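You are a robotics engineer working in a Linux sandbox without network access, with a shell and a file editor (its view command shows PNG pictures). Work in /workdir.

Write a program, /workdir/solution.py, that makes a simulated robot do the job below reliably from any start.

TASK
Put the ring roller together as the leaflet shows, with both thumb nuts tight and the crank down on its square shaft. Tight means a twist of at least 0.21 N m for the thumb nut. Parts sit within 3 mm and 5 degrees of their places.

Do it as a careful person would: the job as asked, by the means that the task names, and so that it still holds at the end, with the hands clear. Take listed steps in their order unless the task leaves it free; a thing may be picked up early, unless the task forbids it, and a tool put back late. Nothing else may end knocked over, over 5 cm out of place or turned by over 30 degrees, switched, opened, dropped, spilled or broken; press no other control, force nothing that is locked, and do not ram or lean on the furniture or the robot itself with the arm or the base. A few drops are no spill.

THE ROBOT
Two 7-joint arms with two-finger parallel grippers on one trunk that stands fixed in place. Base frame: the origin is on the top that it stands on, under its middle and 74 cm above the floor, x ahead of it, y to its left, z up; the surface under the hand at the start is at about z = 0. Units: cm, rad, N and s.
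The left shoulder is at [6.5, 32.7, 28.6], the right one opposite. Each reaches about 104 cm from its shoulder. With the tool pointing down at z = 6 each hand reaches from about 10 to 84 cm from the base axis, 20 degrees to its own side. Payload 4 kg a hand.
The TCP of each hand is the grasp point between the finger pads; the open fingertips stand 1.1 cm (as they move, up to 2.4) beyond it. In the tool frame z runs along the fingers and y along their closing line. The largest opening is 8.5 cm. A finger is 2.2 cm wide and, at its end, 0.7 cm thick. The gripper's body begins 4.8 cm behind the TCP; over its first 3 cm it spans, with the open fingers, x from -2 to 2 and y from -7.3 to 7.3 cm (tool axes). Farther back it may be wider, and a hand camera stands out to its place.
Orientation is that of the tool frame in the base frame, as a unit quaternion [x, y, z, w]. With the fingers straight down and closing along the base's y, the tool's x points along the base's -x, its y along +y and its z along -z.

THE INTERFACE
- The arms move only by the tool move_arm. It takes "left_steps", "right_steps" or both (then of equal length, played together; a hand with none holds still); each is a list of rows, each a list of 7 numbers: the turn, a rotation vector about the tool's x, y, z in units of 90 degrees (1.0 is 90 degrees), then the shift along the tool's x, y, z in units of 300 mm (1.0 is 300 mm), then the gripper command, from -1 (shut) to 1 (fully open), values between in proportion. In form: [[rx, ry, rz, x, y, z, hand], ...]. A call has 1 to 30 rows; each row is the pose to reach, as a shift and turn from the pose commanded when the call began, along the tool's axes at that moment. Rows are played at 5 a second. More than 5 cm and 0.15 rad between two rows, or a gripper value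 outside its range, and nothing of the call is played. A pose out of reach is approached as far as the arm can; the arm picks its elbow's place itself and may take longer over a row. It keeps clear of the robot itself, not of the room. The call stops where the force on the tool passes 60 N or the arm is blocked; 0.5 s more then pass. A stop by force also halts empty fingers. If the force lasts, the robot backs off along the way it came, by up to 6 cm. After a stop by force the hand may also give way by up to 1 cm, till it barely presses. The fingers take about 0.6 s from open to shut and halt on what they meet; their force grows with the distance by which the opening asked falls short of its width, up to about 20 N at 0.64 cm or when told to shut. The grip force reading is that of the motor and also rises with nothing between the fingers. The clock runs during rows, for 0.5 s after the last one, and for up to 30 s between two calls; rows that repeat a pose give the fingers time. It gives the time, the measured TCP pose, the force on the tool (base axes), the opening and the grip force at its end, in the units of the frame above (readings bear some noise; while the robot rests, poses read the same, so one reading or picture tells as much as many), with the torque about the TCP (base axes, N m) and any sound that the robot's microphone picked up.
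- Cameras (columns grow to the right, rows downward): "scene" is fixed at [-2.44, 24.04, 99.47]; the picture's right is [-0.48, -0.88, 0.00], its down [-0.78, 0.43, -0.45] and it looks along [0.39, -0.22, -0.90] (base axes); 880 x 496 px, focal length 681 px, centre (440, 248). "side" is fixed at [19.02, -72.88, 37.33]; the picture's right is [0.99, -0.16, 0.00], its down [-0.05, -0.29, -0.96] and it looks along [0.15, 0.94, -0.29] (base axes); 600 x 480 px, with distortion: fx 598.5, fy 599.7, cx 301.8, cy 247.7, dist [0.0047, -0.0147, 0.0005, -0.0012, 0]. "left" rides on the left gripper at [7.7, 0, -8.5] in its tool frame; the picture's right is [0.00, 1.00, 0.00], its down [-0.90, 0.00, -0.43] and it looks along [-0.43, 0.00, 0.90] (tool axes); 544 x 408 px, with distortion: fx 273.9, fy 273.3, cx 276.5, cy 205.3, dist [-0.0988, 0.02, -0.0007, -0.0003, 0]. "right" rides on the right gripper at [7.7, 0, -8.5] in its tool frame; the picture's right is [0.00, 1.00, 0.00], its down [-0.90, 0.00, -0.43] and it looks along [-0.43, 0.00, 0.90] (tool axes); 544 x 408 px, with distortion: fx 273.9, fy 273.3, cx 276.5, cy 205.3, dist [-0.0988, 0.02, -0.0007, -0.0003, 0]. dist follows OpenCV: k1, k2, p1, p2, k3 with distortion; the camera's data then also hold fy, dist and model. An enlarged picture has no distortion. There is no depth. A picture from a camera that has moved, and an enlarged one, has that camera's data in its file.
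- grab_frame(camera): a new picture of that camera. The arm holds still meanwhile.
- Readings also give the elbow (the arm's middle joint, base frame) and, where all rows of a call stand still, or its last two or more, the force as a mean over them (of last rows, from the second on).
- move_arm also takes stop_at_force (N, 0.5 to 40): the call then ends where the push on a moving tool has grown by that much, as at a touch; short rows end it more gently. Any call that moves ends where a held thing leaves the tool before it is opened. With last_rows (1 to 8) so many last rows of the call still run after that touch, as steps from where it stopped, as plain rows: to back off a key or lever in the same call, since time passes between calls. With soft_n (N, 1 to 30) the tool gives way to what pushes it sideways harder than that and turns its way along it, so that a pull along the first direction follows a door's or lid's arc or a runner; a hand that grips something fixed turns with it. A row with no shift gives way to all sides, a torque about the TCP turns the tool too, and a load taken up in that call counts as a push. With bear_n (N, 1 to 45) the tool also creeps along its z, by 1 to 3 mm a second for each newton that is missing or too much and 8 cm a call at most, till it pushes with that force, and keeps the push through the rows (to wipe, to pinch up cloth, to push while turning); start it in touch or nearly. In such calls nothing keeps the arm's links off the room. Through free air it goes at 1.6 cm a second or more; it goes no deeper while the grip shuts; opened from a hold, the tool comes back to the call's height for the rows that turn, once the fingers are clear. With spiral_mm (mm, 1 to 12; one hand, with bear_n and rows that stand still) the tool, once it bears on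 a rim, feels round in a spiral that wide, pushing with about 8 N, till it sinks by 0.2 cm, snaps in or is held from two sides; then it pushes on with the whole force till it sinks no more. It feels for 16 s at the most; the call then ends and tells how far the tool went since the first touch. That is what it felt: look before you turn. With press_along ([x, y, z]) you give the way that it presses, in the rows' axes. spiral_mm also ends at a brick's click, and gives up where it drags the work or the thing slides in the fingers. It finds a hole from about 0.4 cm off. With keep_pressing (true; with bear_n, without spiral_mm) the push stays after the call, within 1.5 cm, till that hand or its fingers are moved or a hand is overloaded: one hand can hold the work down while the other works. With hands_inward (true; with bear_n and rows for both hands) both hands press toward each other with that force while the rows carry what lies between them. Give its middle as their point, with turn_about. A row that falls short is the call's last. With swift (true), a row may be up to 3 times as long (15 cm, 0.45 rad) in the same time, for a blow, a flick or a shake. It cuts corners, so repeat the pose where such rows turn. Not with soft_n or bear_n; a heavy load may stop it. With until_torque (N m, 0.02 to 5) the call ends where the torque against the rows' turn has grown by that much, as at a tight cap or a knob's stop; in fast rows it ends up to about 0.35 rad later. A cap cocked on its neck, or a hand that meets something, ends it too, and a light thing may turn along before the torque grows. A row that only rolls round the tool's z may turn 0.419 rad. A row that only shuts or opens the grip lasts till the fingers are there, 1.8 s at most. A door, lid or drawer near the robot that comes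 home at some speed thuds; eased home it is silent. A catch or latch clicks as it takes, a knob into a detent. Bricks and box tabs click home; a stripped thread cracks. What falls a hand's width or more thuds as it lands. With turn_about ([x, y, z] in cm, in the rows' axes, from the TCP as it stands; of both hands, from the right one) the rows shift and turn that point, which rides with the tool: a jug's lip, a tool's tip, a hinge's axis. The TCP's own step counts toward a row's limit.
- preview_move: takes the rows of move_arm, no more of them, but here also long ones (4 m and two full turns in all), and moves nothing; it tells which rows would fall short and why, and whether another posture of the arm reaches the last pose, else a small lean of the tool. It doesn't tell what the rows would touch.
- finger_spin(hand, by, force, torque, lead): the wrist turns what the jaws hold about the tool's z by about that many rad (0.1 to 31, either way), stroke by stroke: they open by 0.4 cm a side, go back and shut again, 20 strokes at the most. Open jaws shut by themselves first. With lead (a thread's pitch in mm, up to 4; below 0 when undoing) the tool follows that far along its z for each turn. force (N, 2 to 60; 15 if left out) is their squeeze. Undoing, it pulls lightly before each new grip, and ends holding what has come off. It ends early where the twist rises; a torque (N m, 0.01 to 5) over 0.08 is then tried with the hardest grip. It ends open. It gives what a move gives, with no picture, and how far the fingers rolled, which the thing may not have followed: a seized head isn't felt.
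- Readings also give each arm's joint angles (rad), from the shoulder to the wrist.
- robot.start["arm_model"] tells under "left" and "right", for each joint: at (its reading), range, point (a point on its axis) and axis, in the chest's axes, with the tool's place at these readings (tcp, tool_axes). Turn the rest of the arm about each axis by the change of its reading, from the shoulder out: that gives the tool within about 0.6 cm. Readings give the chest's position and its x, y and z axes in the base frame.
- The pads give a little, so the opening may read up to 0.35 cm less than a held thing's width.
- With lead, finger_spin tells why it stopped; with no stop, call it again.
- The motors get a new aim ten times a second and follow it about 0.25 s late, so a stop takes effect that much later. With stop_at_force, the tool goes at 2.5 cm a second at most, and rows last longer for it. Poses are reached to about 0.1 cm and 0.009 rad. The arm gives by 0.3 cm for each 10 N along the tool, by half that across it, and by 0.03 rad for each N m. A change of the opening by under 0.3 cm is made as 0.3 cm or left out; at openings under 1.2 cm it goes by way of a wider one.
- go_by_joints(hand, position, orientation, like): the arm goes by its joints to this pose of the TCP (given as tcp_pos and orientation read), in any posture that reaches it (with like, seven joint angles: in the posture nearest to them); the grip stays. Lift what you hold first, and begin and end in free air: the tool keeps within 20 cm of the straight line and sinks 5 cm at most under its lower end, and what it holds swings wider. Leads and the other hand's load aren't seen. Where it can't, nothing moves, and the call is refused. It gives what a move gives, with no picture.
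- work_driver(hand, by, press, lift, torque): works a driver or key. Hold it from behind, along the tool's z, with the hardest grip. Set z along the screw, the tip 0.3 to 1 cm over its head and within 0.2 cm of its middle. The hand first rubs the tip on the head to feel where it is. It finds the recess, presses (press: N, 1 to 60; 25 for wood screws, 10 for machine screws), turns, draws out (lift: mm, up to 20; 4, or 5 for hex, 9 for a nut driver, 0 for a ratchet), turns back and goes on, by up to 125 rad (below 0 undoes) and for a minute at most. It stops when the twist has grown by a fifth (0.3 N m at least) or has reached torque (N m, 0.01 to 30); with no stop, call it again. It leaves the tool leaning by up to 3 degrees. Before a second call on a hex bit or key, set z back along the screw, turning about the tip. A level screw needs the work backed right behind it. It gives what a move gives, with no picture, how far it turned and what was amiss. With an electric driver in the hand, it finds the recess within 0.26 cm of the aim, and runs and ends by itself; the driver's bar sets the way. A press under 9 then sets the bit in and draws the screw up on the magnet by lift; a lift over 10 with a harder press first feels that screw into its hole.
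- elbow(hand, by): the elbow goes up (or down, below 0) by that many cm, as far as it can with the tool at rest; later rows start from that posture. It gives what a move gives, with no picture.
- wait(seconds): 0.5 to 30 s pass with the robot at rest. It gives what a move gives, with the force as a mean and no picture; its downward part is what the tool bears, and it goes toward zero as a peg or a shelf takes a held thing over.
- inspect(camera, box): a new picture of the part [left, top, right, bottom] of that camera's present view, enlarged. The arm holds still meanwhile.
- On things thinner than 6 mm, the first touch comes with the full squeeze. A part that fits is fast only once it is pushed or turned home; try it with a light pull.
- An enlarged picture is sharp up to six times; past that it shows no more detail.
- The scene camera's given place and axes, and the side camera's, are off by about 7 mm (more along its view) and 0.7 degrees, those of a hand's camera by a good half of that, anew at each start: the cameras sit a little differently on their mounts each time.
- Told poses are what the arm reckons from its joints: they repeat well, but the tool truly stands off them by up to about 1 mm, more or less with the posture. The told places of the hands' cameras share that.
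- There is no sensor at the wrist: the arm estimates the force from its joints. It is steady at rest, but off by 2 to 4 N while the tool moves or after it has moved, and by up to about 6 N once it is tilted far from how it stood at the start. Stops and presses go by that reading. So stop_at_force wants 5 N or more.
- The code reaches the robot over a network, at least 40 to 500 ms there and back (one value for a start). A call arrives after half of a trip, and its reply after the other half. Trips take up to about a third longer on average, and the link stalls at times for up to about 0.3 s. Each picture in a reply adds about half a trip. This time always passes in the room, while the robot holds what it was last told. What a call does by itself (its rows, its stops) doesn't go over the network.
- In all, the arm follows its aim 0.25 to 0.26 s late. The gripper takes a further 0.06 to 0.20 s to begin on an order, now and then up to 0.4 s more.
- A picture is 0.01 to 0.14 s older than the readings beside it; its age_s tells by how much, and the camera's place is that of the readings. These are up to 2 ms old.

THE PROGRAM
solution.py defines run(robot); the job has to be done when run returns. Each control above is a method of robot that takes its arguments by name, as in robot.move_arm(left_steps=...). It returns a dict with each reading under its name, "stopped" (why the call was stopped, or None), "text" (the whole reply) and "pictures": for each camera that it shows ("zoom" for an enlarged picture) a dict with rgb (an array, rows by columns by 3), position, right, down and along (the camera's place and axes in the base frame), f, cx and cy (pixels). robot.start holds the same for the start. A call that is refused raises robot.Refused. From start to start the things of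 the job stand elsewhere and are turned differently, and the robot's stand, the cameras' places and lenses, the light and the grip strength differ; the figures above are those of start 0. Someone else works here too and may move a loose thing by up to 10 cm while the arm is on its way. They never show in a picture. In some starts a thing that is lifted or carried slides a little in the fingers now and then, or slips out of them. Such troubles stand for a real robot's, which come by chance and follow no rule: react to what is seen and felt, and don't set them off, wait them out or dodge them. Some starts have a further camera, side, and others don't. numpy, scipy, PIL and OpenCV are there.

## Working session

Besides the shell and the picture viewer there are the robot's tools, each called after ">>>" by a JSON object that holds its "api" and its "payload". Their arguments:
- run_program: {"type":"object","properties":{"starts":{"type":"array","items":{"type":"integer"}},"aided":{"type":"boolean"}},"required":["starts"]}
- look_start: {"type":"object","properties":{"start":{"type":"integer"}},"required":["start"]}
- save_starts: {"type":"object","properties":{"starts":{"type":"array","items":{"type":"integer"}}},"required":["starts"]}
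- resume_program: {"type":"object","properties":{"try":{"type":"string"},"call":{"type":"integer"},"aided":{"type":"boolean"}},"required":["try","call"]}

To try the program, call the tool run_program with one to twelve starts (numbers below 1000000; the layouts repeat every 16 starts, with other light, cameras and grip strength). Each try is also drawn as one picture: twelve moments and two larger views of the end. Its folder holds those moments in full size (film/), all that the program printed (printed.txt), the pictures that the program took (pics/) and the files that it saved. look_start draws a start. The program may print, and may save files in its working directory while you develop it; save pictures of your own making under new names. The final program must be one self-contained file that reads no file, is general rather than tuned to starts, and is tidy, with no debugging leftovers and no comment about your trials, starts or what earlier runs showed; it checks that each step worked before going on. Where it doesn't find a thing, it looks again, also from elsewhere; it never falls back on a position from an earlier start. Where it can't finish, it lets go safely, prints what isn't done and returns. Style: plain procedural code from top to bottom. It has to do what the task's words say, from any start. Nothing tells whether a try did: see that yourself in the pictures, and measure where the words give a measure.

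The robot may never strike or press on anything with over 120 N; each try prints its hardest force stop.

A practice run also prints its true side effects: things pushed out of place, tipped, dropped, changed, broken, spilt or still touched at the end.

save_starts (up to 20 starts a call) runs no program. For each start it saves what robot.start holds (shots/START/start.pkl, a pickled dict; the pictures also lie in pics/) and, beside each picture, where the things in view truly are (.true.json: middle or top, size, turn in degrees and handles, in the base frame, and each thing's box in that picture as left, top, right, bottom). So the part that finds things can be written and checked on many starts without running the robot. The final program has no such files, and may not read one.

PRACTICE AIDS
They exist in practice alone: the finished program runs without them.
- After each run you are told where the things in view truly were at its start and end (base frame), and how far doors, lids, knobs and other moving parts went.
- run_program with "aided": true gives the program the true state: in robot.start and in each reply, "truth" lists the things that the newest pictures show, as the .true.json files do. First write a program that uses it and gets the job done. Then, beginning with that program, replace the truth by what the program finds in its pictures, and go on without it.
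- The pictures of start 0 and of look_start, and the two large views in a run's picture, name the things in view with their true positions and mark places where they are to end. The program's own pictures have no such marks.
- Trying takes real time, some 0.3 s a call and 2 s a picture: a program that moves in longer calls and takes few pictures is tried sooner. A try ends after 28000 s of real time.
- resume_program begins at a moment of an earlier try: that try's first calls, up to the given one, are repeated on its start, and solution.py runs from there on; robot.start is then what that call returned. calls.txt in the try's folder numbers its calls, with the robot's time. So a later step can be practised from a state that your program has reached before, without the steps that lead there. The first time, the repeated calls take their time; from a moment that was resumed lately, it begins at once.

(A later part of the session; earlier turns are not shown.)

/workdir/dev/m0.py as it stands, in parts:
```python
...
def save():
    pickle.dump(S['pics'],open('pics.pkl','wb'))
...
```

>>> {"api": "run_program", "payload": {"starts": [802,804,810,812,818,820,826,828,821,822,830,816]}}

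```text
start 802: the program ran to its end; ended at 602 s after 276 calls; force stops 0; side effects: none; picture: runs/056_start802/film.png
truly, at the start (base frame, cm): bronze bush middle [21.7, 37.2, 1.8], turned 38.0 degrees; grooved roller middle [6.2, 9.1, 1.5], turned -87.0 degrees; bronze bush middle [26.5, 31.7, 1.8], turned 1.0 degrees; grooved roller middle [45.2, 27.5, 1.5], turned 103.0 degrees; knurled drive roller middle [19.8, -35.9, 4.5], turned -39.0 degrees; bridge plate middle [29.2, -22.8, 0.5], turned -107.0 degrees; crank middle [39.4, -39.4, 2.9], turned 171.0 degrees; thumb nut middle [42.7, 12.5, 0.8], turned 67.0 degrees; thumb nut middle [35.1, 12.5, 0.8], turned 136.0 degrees; crank rest middle [40.5, -27.5, 1.8], turned -90.0 degrees; leaflet middle [62.3, -1.9, 13.3], turned -85.0 degrees; rolled steel ring middle [63.9, 42.9, 2.4], turned -79.0 degrees; rolled steel ring middle [64.0, 43.0, 0.8], turned -90.0 degrees; grease tin middle [67.0, -46.0, 4.3], turned -102.0 degrees; roller rest middle [27.5, -39.0, 1.1], turned -90.0 degrees
truly, at the end (base frame, cm): bronze bush middle [28.2, -8.5, 3.7], turned 71.0 degrees; grooved roller middle [28.2, 0.5, 3.8], turned -116.0 degrees; bronze bush middle [28.2, 0.5, 3.7], turned -13.0 degrees; grooved roller middle [28.2, -8.5, 3.8], turned -1.0 degrees; knurled drive roller middle [34.6, -4.0, 5.0], turned 0.0 degrees; bridge plate middle [31.6, -4.0, 6.0], turned -90.0 degrees; crank middle [34.7, -9.1, 10.3], turned -90.0 degrees; thumb nut middle [28.2, -8.5, 7.2], turned 98.0 degrees; thumb nut middle [28.2, 0.5, 7.2], turned -166.0 degrees; roller rest middle [27.5, -39.0, 1.1], turned -90.0 degrees
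The ring roller is put together.

start 804: the program ran to its end; ended at 723 s after 338 calls; force stops 0; side effects: none; picture: runs/056_start804/film.png
truly, at the start (base frame, cm): bronze bush middle [16.7, 1.9, 1.8], turned 41.0 degrees; grooved roller middle [21.5, 10.5, 1.5], turned 95.0 degrees; bronze bush middle [19.2, 31.9, 1.8], turned 41.0 degrees; grooved roller middle [41.6, 8.1, 1.5], turned 109.0 degrees; knurled drive roller middle [29.7, -17.7, 4.5], turned -168.0 degrees; bridge plate middle [9.5, -17.3, 0.5], turned 153.0 degrees; crank middle [45.0, -7.1, 2.9], turned 101.0 degrees; thumb nut middle [39.7, 16.3, 0.8], turned -147.0 degrees; thumb nut middle [40.0, 36.3, 0.8], turned 154.0 degrees; leaflet middle [61.9, 4.1, 13.3], turned -92.0 degrees; crank rest middle [40.5, -27.5, 1.8], turned -90.0 degrees; rolled steel ring middle [63.9, 42.9, 2.4], turned -79.0 degrees; rolled steel ring middle [64.0, 43.0, 0.8], turned -90.0 degrees; roller rest middle [27.5, -39.0, 1.1], turned -90.0 degrees
truly, at the end (base frame, cm): bronze bush middle [28.2, -8.4, 3.7], turned 40.0 degrees; grooved roller middle [28.3, -8.4, 3.8], turned 81.0 degrees; bronze bush middle [28.2, 0.5, 3.8], turned 30.0 degrees; grooved roller middle [28.2, 0.5, 3.8], turned 121.0 degrees; knurled drive roller middle [34.6, -4.1, 5.0], turned 180.0 degrees; bridge plate middle [31.5, -4.0, 6.0], turned -90.0 degrees; crank middle [34.6, -9.2, 10.3], turned -90.0 degrees; thumb nut middle [28.2, -8.5, 7.2], turned -93.0 degrees; thumb nut middle [28.2, 0.5, 7.2], turned -163.0 degrees; roller rest middle [27.5, -39.0, 1.1], turned -90.0 degrees
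The ring roller is put together.

start 810: the program ran to its end; ended at 818 s after 327 calls; force stops 0; side effects: none; picture: runs/056_start810/film.png
truly, at the start (base frame, cm): bronze bush middle [28.7, 28.3, 1.8], turned -164.0 degrees; grooved roller middle [14.9, 5.7, 1.5], turned 143.0 degrees; bronze bush middle [30.3, 33.2, 1.8], turned -172.0 degrees; grooved roller middle [29.6, 20.8, 1.5], turned -92.0 degrees; knurled drive roller middle [25.6, -22.0, 4.5], turned -155.0 degrees; bridge plate middle [11.2, -17.0, 0.5], turned -98.0 degrees; crank middle [37.8, -33.7, 2.9], turned -174.0 degrees; thumb nut middle [39.3, 5.6, 0.8], turned -162.0 degrees; thumb nut middle [4.7, 8.5, 0.8], turned 134.0 degrees; leaflet middle [53.4, 3.2, 13.3], turned -90.0 degrees; crank rest middle [35.5, -22.5, 1.8], turned -90.0 degrees; rolled steel ring middle [58.9, 47.9, 2.4], turned -79.0 degrees; roller rest middle [22.5, -34.0, 1.1], turned -90.0 degrees; rolled steel ring middle [59.0, 48.0, 0.8], turned -90.0 degrees
truly, at the end (base frame, cm): bronze bush middle [23.2, -3.5, 3.7], turned -150.0 degrees; grooved roller middle [23.2, 5.5, 3.8], turned 128.0 degrees; bronze bush middle [23.2, 5.5, 3.7], turned 97.0 degrees; grooved roller middle [23.2, -3.5, 3.8], turned -136.0 degrees; knurled drive roller middle [29.6, 0.9, 5.0], turned 180.0 degrees; bridge plate middle [26.6, 0.9, 6.0], turned -90.0 degrees; crank middle [29.7, -4.2, 10.2], turned -90.0 degrees; thumb nut middle [23.2, 5.5, 7.2], turned -118.0 degrees; thumb nut middle [23.2, -3.5, 7.2], turned -152.0 degrees; roller rest middle [22.5, -34.0, 1.1], turned -90.0 degrees
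The ring roller is put together.

start 812: the program ran to its end; ended at 578 s after 286 calls; force stops 0; side effects: none; picture: runs/056_start812/film.png
truly, at the start (base frame, cm): bronze bush middle [39.4, 16.4, 1.8], turned 14.0 degrees; grooved roller middle [25.6, 21.1, 1.5], turned -100.0 degrees; bronze bush middle [22.1, 29.0, 1.8], turned 159.0 degrees; grooved roller middle [11.0, 4.6, 1.5], turned 118.0 degrees; knurled drive roller middle [35.7, -36.8, 4.5], turned -32.0 degrees; bridge plate middle [20.0, -18.3, 0.5], turned -132.0 degrees; crank middle [16.6, -20.2, 2.9], turned -61.0 degrees; thumb nut middle [9.6, 12.5, 0.8], turned -109.0 degrees; thumb nut middle [3.9, 22.9, 0.8], turned 92.0 degrees; crank rest middle [35.5, -22.5, 1.8], turned -90.0 degrees; leaflet middle [55.4, 5.5, 13.3], turned -95.0 degrees; roller rest middle [22.5, -34.0, 1.1], turned -90.0 degrees; grease tin middle [62.0, -41.0, 4.3], turned -102.0 degrees; rolled steel ring middle [58.9, 47.9, 2.4], turned -79.0 degrees; rolled steel ring middle [59.0, 48.0, 0.8], turned -90.0 degrees
truly, at the end (base frame, cm): bronze bush middle [23.2, -3.4, 3.8], turned -31.0 degrees; grooved roller middle [23.2, 5.5, 3.8], turned -116.0 degrees; bronze bush middle [23.2, 5.5, 3.8], turned 100.0 degrees; grooved roller middle [23.2, -3.4, 3.8], turned 101.0 degrees; knurled drive roller middle [29.6, 1.0, 5.0], turned 0.0 degrees; bridge plate middle [26.5, 1.1, 6.0], turned -90.0 degrees; crank middle [29.6, -4.0, 10.3], turned -90.0 degrees; thumb nut middle [23.2, -3.5, 7.2], turned -28.0 degrees; thumb nut middle [23.2, 5.5, 7.2], turned 172.0 degrees; roller rest middle [22.5, -34.0, 1.1], turned -90.0 degrees
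The ring roller is put together.

start 818: the program ran to its end; ended at 511 s after 271 calls; force stops 0; side effects: none; picture: runs/056_start818/film.png
truly, at the start (base frame, cm): bronze bush middle [21.7, 37.2, 1.8], turned 38.0 degrees; grooved roller middle [6.2, 9.0, 1.5], turned -87.0 degrees; bronze bush middle [26.5, 31.7, 1.8], turned 1.0 degrees; grooved roller middle [45.2, 27.5, 1.5], turned 103.0 degrees; knurled drive roller middle [19.7, -35.9, 4.5], turned -39.0 degrees; bridge plate middle [29.2, -22.8, 0.5], turned -107.0 degrees; crank middle [39.4, -39.4, 2.9], turned 171.0 degrees; thumb nut middle [42.7, 12.4, 0.8], turned 67.0 degrees; thumb nut middle [35.1, 12.5, 0.8], turned 136.0 degrees; rolled steel ring middle [63.9, 42.9, 2.4], turned -79.0 degrees; rolled steel ring middle [64.0, 43.0, 0.8], turned -90.0 degrees; leaflet middle [62.3, -1.9, 13.3], turned -85.0 degrees; crank rest middle [40.5, -27.5, 1.8], turned -90.0 degrees
truly, at the end (base frame, cm): bronze bush middle [28.2, 0.4, 3.8], turned 69.0 degrees; grooved roller middle [28.2, 0.4, 3.8], turned -115.0 degrees; bronze bush middle [28.3, -8.5, 3.8], turned 0.0 degrees; grooved roller middle [28.3, -8.5, 3.8], turned 60.0 degrees; knurled drive roller middle [34.6, -4.0, 5.0], turned 0.0 degrees; bridge plate middle [31.6, -4.0, 6.0], turned -90.0 degrees; crank middle [34.5, -9.1, 10.4], turned -90.0 degrees; thumb nut middle [28.2, -8.5, 7.2], turned 93.0 degrees; thumb nut middle [28.2, 0.5, 7.2], turned -174.0 degrees; roller rest middle [27.5, -39.0, 1.1], turned -90.0 degrees
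The ring roller is put together.

start 820: the program ran to its end; ended at 608 s after 284 calls; force stops 0; side effects: none; picture: runs/056_start820/film.png
truly, at the start (base frame, cm): bronze bush middle [16.7, 1.9, 1.8], turned 41.0 degrees; grooved roller middle [21.5, 10.5, 1.5], turned 95.0 degrees; bronze bush middle [19.2, 31.9, 1.8], turned 41.0 degrees; grooved roller middle [41.6, 8.1, 1.5], turned 109.0 degrees; knurled drive roller middle [29.7, -17.7, 4.5], turned -168.0 degrees; bridge plate middle [9.5, -17.3, 0.5], turned 153.0 degrees; crank middle [45.0, -7.1, 2.9], turned 101.0 degrees; thumb nut middle [39.7, 16.2, 0.8], turned -147.0 degrees; thumb nut middle [40.0, 36.3, 0.8], turned 154.0 degrees; rolled steel ring middle [63.9, 42.9, 2.4], turned -79.0 degrees; rolled steel ring middle [64.0, 43.0, 0.8], turned -90.0 degrees; leaflet middle [61.9, 4.1, 13.3], turned -92.0 degrees; crank rest middle [40.5, -27.5, 1.8], turned -90.0 degrees
truly, at the end (base frame, cm): bronze bush middle [28.2, -8.5, 3.7], turned 26.0 degrees; grooved roller middle [28.2, 0.5, 3.8], turned 79.0 degrees; bronze bush middle [28.2, 0.5, 3.7], turned -21.0 degrees; grooved roller middle [28.2, -8.6, 3.8], turned 92.0 degrees; knurled drive roller middle [34.6, -4.1, 5.0], turned -179.0 degrees; bridge plate middle [31.5, -4.0, 6.0], turned -91.0 degrees; crank middle [34.7, -9.2, 10.3], turned -90.0 degrees; thumb nut middle [28.2, 0.5, 7.2], turned -109.0 degrees; thumb nut middle [28.2, -8.5, 7.2], turned -149.0 degrees; roller rest middle [27.5, -39.0, 1.1], turned -90.0 degrees
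The ring roller is put together.

start 826: the program ran to its end; ended at 754 s after 306 calls; force stops 0; side effects: none; picture: runs/056_start826/film.png
truly, at the start (base frame, cm): bronze bush middle [28.7, 28.3, 1.8], turned -164.0 degrees; grooved roller middle [14.9, 5.7, 1.5], turned 143.0 degrees; bronze bush middle [30.3, 33.2, 1.8], turned -172.0 degrees; grooved roller middle [29.6, 20.8, 1.5], turned -92.0 degrees; knurled drive roller middle [25.6, -22.0, 4.5], turned -155.0 degrees; bridge plate middle [11.2, -17.0, 0.5], turned -98.0 degrees; crank middle [37.8, -33.7, 2.9], turned -174.0 degrees; thumb nut middle [39.3, 5.6, 0.8], turned -162.0 degrees; thumb nut middle [4.7, 8.5, 0.8], turned 134.0 degrees; leaflet middle [53.4, 3.2, 13.3], turned -90.0 degrees; crank rest middle [35.5, -22.5, 1.8], turned -90.0 degrees; grease tin middle [62.0, -41.0, 4.3], turned -102.0 degrees; roller rest middle [22.5, -34.0, 1.1], turned -90.0 degrees
truly, at the end (base frame, cm): bronze bush middle [23.2, 5.5, 3.7], turned 153.0 degrees; grooved roller middle [23.2, 5.6, 3.8], turned 124.0 degrees; bronze bush middle [23.2, -3.5, 3.7], turned 117.0 degrees; grooved roller middle [23.2, -3.4, 3.8], turned -77.0 degrees; knurled drive roller middle [29.6, 0.9, 5.0], turned -180.0 degrees; bridge plate middle [26.6, 1.0, 6.0], turned -90.0 degrees; crank middle [29.6, -4.2, 10.3], turned -90.0 degrees; thumb nut middle [23.2, 5.5, 7.2], turned -76.0 degrees; thumb nut middle [23.2, -3.5, 7.2], turned 154.0 degrees; roller rest middle [22.5, -34.0, 1.1], turned -90.0 degrees
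The ring roller is put together.

start 828: the program ran to its end; ended at 703 s after 373 calls; force stops 0; side effects: none; picture: runs/056_start828/film.png
truly, at the start (base frame, cm): bronze bush middle [39.4, 16.4, 1.8], turned 14.0 degrees; grooved roller middle [25.5, 21.2, 1.5], turned -100.0 degrees; bronze bush middle [22.1, 29.0, 1.8], turned 159.0 degrees; grooved roller middle [11.0, 4.6, 1.5], turned 118.0 degrees; knurled drive roller middle [35.7, -36.7, 4.5], turned -32.0 degrees; bridge plate middle [20.0, -18.3, 0.5], turned -132.0 degrees; crank middle [16.6, -20.2, 2.9], turned -61.0 degrees; thumb nut middle [9.6, 12.5, 0.8], turned -109.0 degrees; thumb nut middle [3.9, 22.9, 0.8], turned 92.0 degrees; leaflet middle [55.4, 5.5, 13.3], turned -95.0 degrees; crank rest middle [35.5, -22.5, 1.8], turned -90.0 degrees; rolled steel ring middle [58.9, 47.9, 2.4], turned -79.0 degrees; rolled steel ring middle [59.0, 48.0, 0.8], turned -90.0 degrees; roller rest middle [22.5, -34.0, 1.1], turned -90.0 degrees; grease tin middle [62.0, -41.0, 4.3], turned -102.0 degrees
truly, at the end (base frame, cm): bronze bush middle [23.2, -3.5, 3.7], turned 18.0 degrees; grooved roller middle [23.3, 5.5, 3.8], turned -99.0 degrees; bronze bush middle [23.3, 5.5, 3.8], turned -171.0 degrees; grooved roller middle [23.3, -3.6, 3.8], turned 103.0 degrees; knurled drive roller middle [29.6, 1.0, 5.0], turned 0.0 degrees; bridge plate middle [26.5, 1.1, 6.0], turned -90.0 degrees; crank middle [29.6, -4.1, 10.3], turned -90.0 degrees; thumb nut middle [23.2, -3.5, 7.2], turned -74.0 degrees; thumb nut middle [23.2, 5.5, 7.2], turned -175.0 degrees; roller rest middle [22.5, -34.0, 1.1], turned -90.0 degrees
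The ring roller is put together.

start 821: the program ran to its end; ended at 620 s after 305 calls; force stops 0; side effects: none; picture: runs/056_start821/film.png
truly, at the start (base frame, cm): bronze bush middle [20.7, 9.5, 1.8], turned -74.0 degrees; grooved roller middle [11.4, 44.9, 1.5], turned -75.0 degrees; bronze bush middle [14.7, 20.4, 1.8], turned -138.0 degrees; grooved roller middle [30.1, 33.7, 1.5], turned 14.0 degrees; knurled drive roller middle [40.9, -20.1, 4.5], turned 169.0 degrees; bridge plate middle [17.8, -5.1, 0.5], turned 8.0 degrees; crank middle [35.9, 22.9, 3.8], turned 147.0 degrees; thumb nut middle [27.9, 51.3, 0.8], turned -173.0 degrees; thumb nut middle [26.7, 42.1, 0.8], turned -28.0 degrees; rolled steel ring middle [63.9, 62.9, 2.4], turned -79.0 degrees; rolled steel ring middle [64.0, 63.0, 0.8], turned -90.0 degrees; leaflet middle [60.7, 6.0, 13.3], turned -84.0 degrees; crank rest middle [40.5, -7.5, 1.8], turned -90.0 degrees
truly, at the end (base frame, cm): bronze bush middle [28.2, 11.5, 3.8], turned -75.0 degrees; grooved roller middle [28.2, 11.5, 3.8], turned -180.0 degrees; bronze bush middle [28.2, 20.5, 3.8], turned -152.0 degrees; grooved roller middle [28.2, 20.5, 3.8], turned 45.0 degrees; knurled drive roller middle [34.6, 16.0, 5.0], turned 178.0 degrees; bridge plate middle [31.6, 16.0, 6.0], turned -90.0 degrees; crank middle [34.4, 10.9, 10.3], turned -92.0 degrees; thumb nut middle [28.2, 20.5, 7.2], turned -125.0 degrees; thumb nut middle [28.2, 11.5, 7.2], turned -38.0 degrees
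The ring roller is put together.

start 822: the program ran to its end; ended at 741 s after 322 calls; force stops 0; side effects: none; picture: runs/056_start822/film.png
truly, at the start (base frame, cm): bronze bush middle [43.6, 0.6, 1.8], turned 133.0 degrees; grooved roller middle [5.5, 21.5, 1.5], turned -38.0 degrees; bronze bush middle [17.8, 15.0, 1.8], turned 77.0 degrees; grooved roller middle [26.2, 27.9, 1.5], turned -32.0 degrees; knurled drive roller middle [18.0, -29.3, 4.5], turned -58.0 degrees; bridge plate middle [14.6, -13.6, 0.5], turned 128.0 degrees; crank middle [41.4, -11.3, 1.3], turned 153.0 degrees; thumb nut middle [32.7, 35.7, 0.8], turned -78.0 degrees; thumb nut middle [23.8, 36.4, 0.8], turned -135.0 degrees; crank rest middle [37.1, -21.1, 1.8], turned -100.0 degrees; leaflet middle [60.9, 2.4, 13.3], turned -88.0 degrees; roller rest middle [27.5, -29.0, 1.1], turned -90.0 degrees; grease tin middle [67.0, -36.0, 4.3], turned -102.0 degrees
truly, at the end (base frame, cm): bronze bush middle [28.2, 10.5, 3.8], turned 148.0 degrees; grooved roller middle [28.2, 10.5, 3.8], turned -97.0 degrees; bronze bush middle [28.2, 1.5, 3.7], turned 47.0 degrees; grooved roller middle [28.3, 1.6, 3.8], turned -91.0 degrees; knurled drive roller middle [34.6, 6.0, 5.0], turned -90.0 degrees; bridge plate middle [31.5, 6.0, 6.0], turned -90.0 degrees; crank middle [34.7, 0.9, 10.3], turned -90.0 degrees; thumb nut middle [28.2, 10.5, 7.2], turned -2.0 degrees; thumb nut middle [28.2, 1.5, 7.2], turned 171.0 degrees
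The ring roller is put together.

start 830: the program ran to its end; ended at 926 s after 347 calls; force stops 0; side effects: none; picture: runs/056_start830/film.png
truly, at the start (base frame, cm): bronze bush middle [37.8, -52.6, 1.8], turned 75.0 degrees; grooved roller middle [22.9, -45.1, 1.5], turned 81.0 degrees; bronze bush middle [19.2, -9.0, 1.8], turned -14.0 degrees; grooved roller middle [25.4, -59.1, 1.5], turned -52.0 degrees; knurled drive roller middle [6.9, -21.6, 4.5], turned 15.0 degrees; bridge plate middle [36.1, -16.3, 0.5], turned 162.0 degrees; crank middle [49.5, -26.1, 2.9], turned -35.0 degrees; thumb nut middle [12.8, -55.7, 0.8], turned -72.0 degrees; thumb nut middle [34.1, -37.2, 0.8], turned -66.0 degrees; roller rest middle [22.5, 9.0, 1.1], turned 90.0 degrees
truly, at the end (base frame, cm): bronze bush middle [21.8, -30.5, 3.7], turned 127.0 degrees; grooved roller middle [21.7, -30.6, 3.8], turned 67.0 degrees; bronze bush middle [21.7, -21.5, 3.7], turned -30.0 degrees; grooved roller middle [21.7, -21.5, 3.8], turned -22.0 degrees; knurled drive roller middle [15.4, -25.9, 5.0], turned 1.0 degrees; bridge plate middle [18.5, -26.0, 6.0], turned 90.0 degrees; crank middle [15.4, -20.8, 10.3], turned 91.0 degrees; thumb nut middle [21.8, -30.5, 7.2], turned 124.0 degrees; thumb nut middle [21.8, -21.5, 7.2], turned -5.0 degrees
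The ring roller is put together.

start 816: the program ran to its end; ended at 762 s after 322 calls; force stops 0; side effects: none; picture: runs/056_start816/film.png
truly, at the start (base frame, cm): bronze bush middle [38.4, 34.3, 1.8], turned 13.0 degrees; grooved roller middle [18.1, 6.7, 1.5], turned 41.0 degrees; bronze bush middle [38.5, 23.0, 1.8], turned 132.0 degrees; grooved roller middle [26.6, 23.5, 1.5], turned 37.0 degrees; knurled drive roller middle [17.9, -2.4, 2.5], turned 85.0 degrees; bridge plate middle [14.1, -14.9, 0.5], turned 9.0 degrees; crank middle [41.8, -17.6, 5.1], turned -112.0 degrees; thumb nut middle [35.0, 43.5, 0.8], turned -82.0 degrees; thumb nut middle [18.0, 15.1, 0.8], turned 177.0 degrees; crank rest middle [40.2, -14.0, 1.8], turned -58.0 degrees; leaflet middle [60.5, 13.5, 13.3], turned -82.0 degrees; roller rest middle [27.5, -29.0, 1.1], turned -90.0 degrees; rolled steel ring middle [63.9, 52.9, 2.4], turned -79.0 degrees; rolled steel ring middle [64.0, 53.0, 0.8], turned -90.0 degrees
truly, at the end (base frame, cm): bronze bush middle [28.2, 10.5, 3.7], turned -15.0 degrees; grooved roller middle [28.3, 10.5, 3.8], turned 30.0 degrees; bronze bush middle [28.2, 1.5, 3.7], turned 59.0 degrees; grooved roller middle [28.2, 1.5, 3.8], turned 20.0 degrees; knurled drive roller middle [34.6, 5.9, 5.0], turned -180.0 degrees; bridge plate middle [31.6, 6.0, 6.0], turned -90.0 degrees; crank middle [34.7, 0.8, 10.3], turned -90.0 degrees; thumb nut middle [28.2, 10.5, 7.2], turned -72.0 degrees; thumb nut middle [28.2, 1.5, 7.2], turned -120.0 degrees
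The ring roller is put together.
```

```bash
cd /workdir && cmp solution.py /tmp/solution_052.py && echo SAME && wc -l solution.py && python3 -m py_compile solution.py && echo COMPILES && grep -nE "open\(|pickle|truth|imread|imwrite|np\.load|np\.save|os\.|sys\." solution.py | head; ls; ls -d */ | head -50
```

```text
SAME
1805 solution.py
COMPILES
__pycache__
dev
mont.py
pics
runs
shots
solution.py
src
start0
truth_table.py
v
__pycache__/
dev/
pics/
runs/
shots/
src/
start0/
v/
```

```bash
cd /workdir && find . -maxdepth 3 -type d -name "*056*" | head -20; find . -maxdepth 3 -type d -name "*052*" | head -20
```

```text
./runs/056_start818
./runs/056_start816
./runs/056_start812
./runs/056_start820
./runs/056_start826
./runs/056_start810
./runs/056_start830
./runs/056_start822
./runs/056_start828
./runs/056_start821
./runs/056_start802
./runs/056_start804
./runs/052_start811
./runs/052_start806
./runs/052_start815
./runs/052_start813
./runs/052_start809
./runs/052_start814
./runs/052_start803
./runs/052_start801
./runs/052_start808
./runs/052_start807
./runs/052_start805
./runs/052_start800
```

```bash
cd /workdir && ls runs/056_start802; for d in runs/056_*; do echo "== $d"; tail -n 4 $d/printed.txt; done; python3 - <<'E'
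from PIL import Image
import glob
ds=sorted(glob.glob('runs/056_*'))
ims=[Image.open(d+'/film.png').convert('RGB') for d in ds]
print([i.size for i in ims])
for k in range(2):
    W=Image.new('RGB',(640*3,370*2))
    for j,i in enumerate(ims[k*6:k*6+6]):
        W.paste(i.crop((0,615,640,985)),((j%3)*640,(j//3)*370))
    W.save(f'v/end056_{k}.png')
print(ds)
E
```

```text
calls.txt
film
film.png
pics
printed.txt
solution.py
== runs/056_start802
The ring roller is put together.
== runs/056_start804
The ring roller is put together.
== runs/056_start810
The ring roller is put together.
== runs/056_start812
The ring roller is put together.
== runs/056_start816
The ring roller is put together.
== runs/056_start818
The ring roller is put together.
== runs/056_start820
The ring roller is put together.
== runs/056_start821
The ring roller is put together.
== runs/056_start822
The ring roller is put together.
== runs/056_start826
The ring roller is put together.
== runs/056_start828
The ring roller is put together.
== runs/056_start830
The ring roller is put together.
[(1280, 1000), (1280, 1000), (1280, 1000), (1280, 1000), (1280, 1000), (1280, 1000), (1280, 1000), (1280, 1000), (1280, 1000), (1280, 1000), (1280, 1000), (1280, 1000)]
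['runs/056_start802', 'runs/056_start804', 'runs/056_start810', 'runs/056_start812', 'runs/056_start816', 'runs/056_start818', 'runs/056_start820', 'runs/056_start821', 'runs/056_start822', 'runs/056_start826', 'runs/056_start828', 'runs/056_start830']
```

View /workdir/v/end056_0.png

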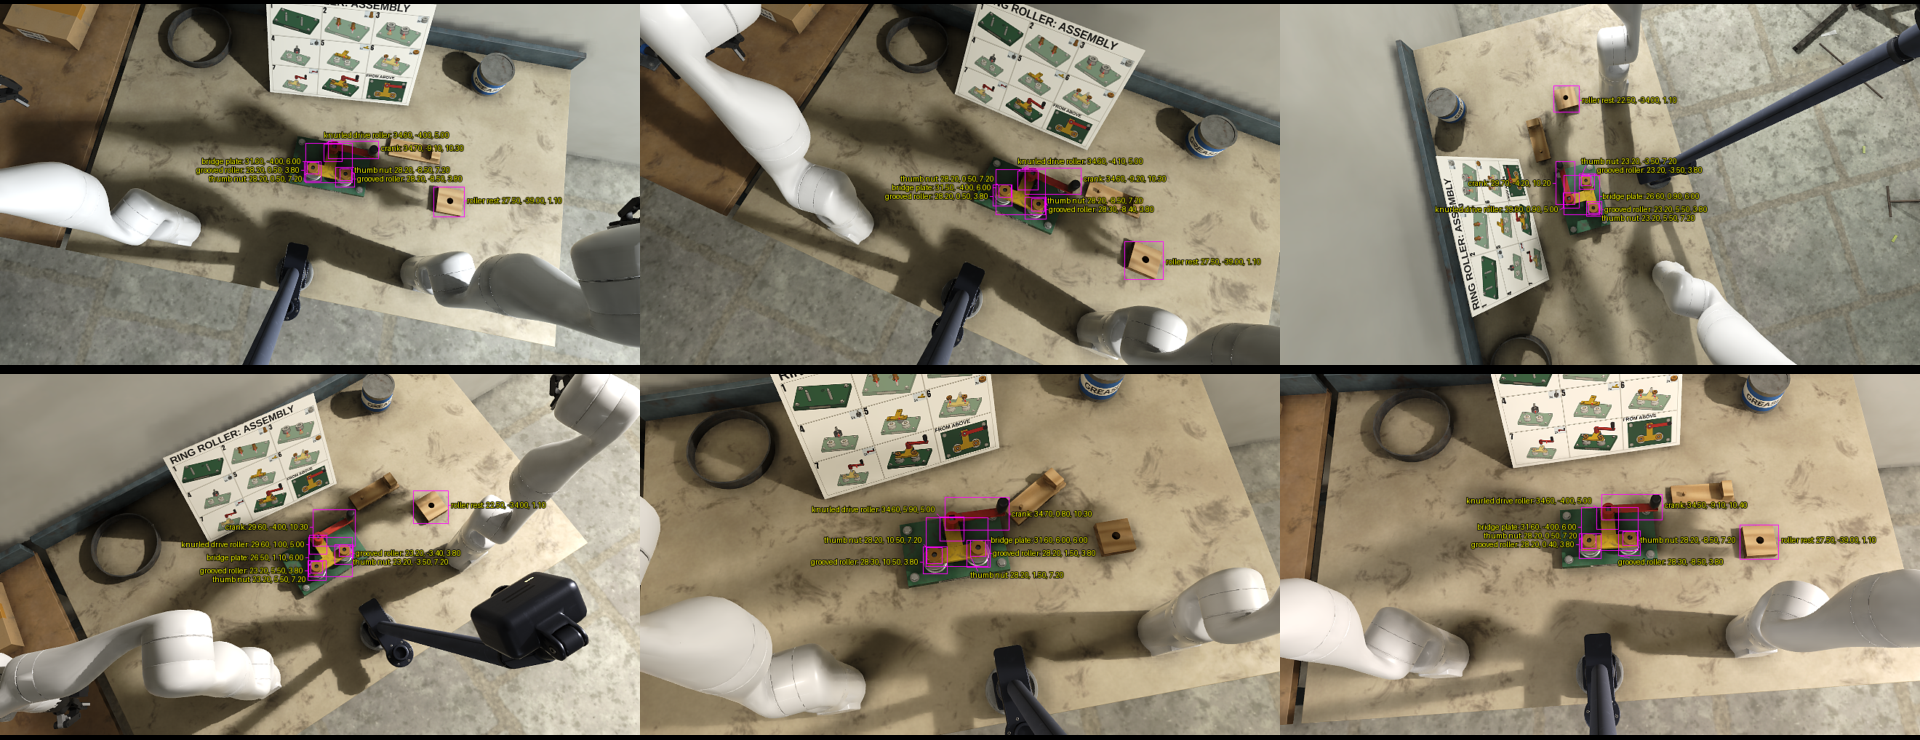

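View /workdir/v/end056_1.png

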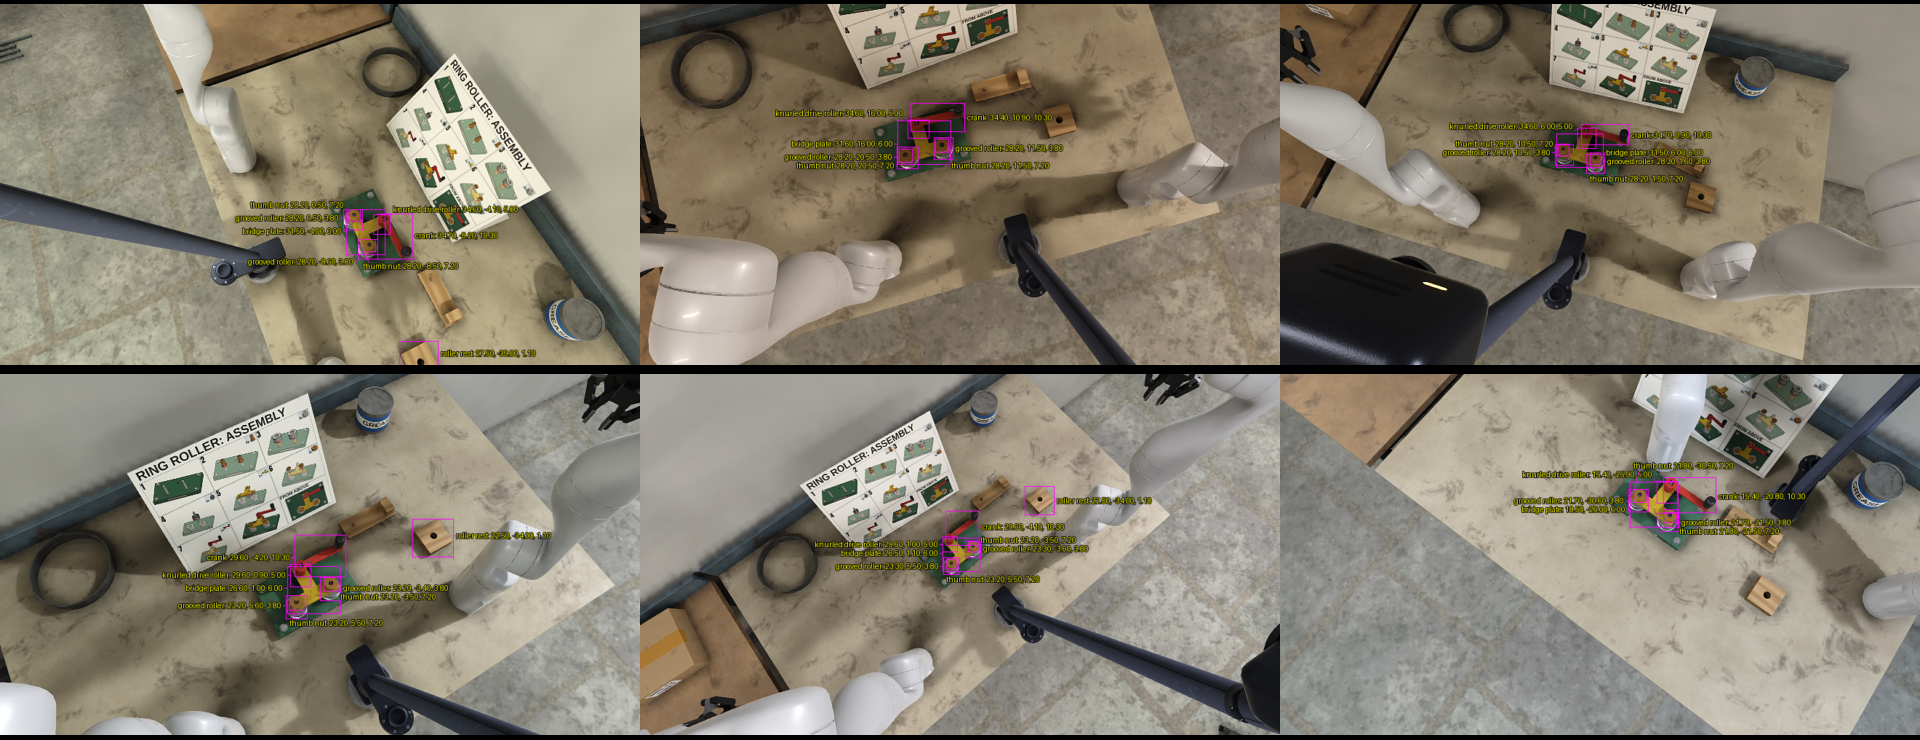

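```bash
cd /workdir && for d in runs/052_* runs/056_*; do cmp -s $d/solution.py solution.py && echo -n "same " || echo -n "DIFF($d) "; done; echo
```

```text
same same same same same same same same same same same same same same same same same same same same same same same same 
```

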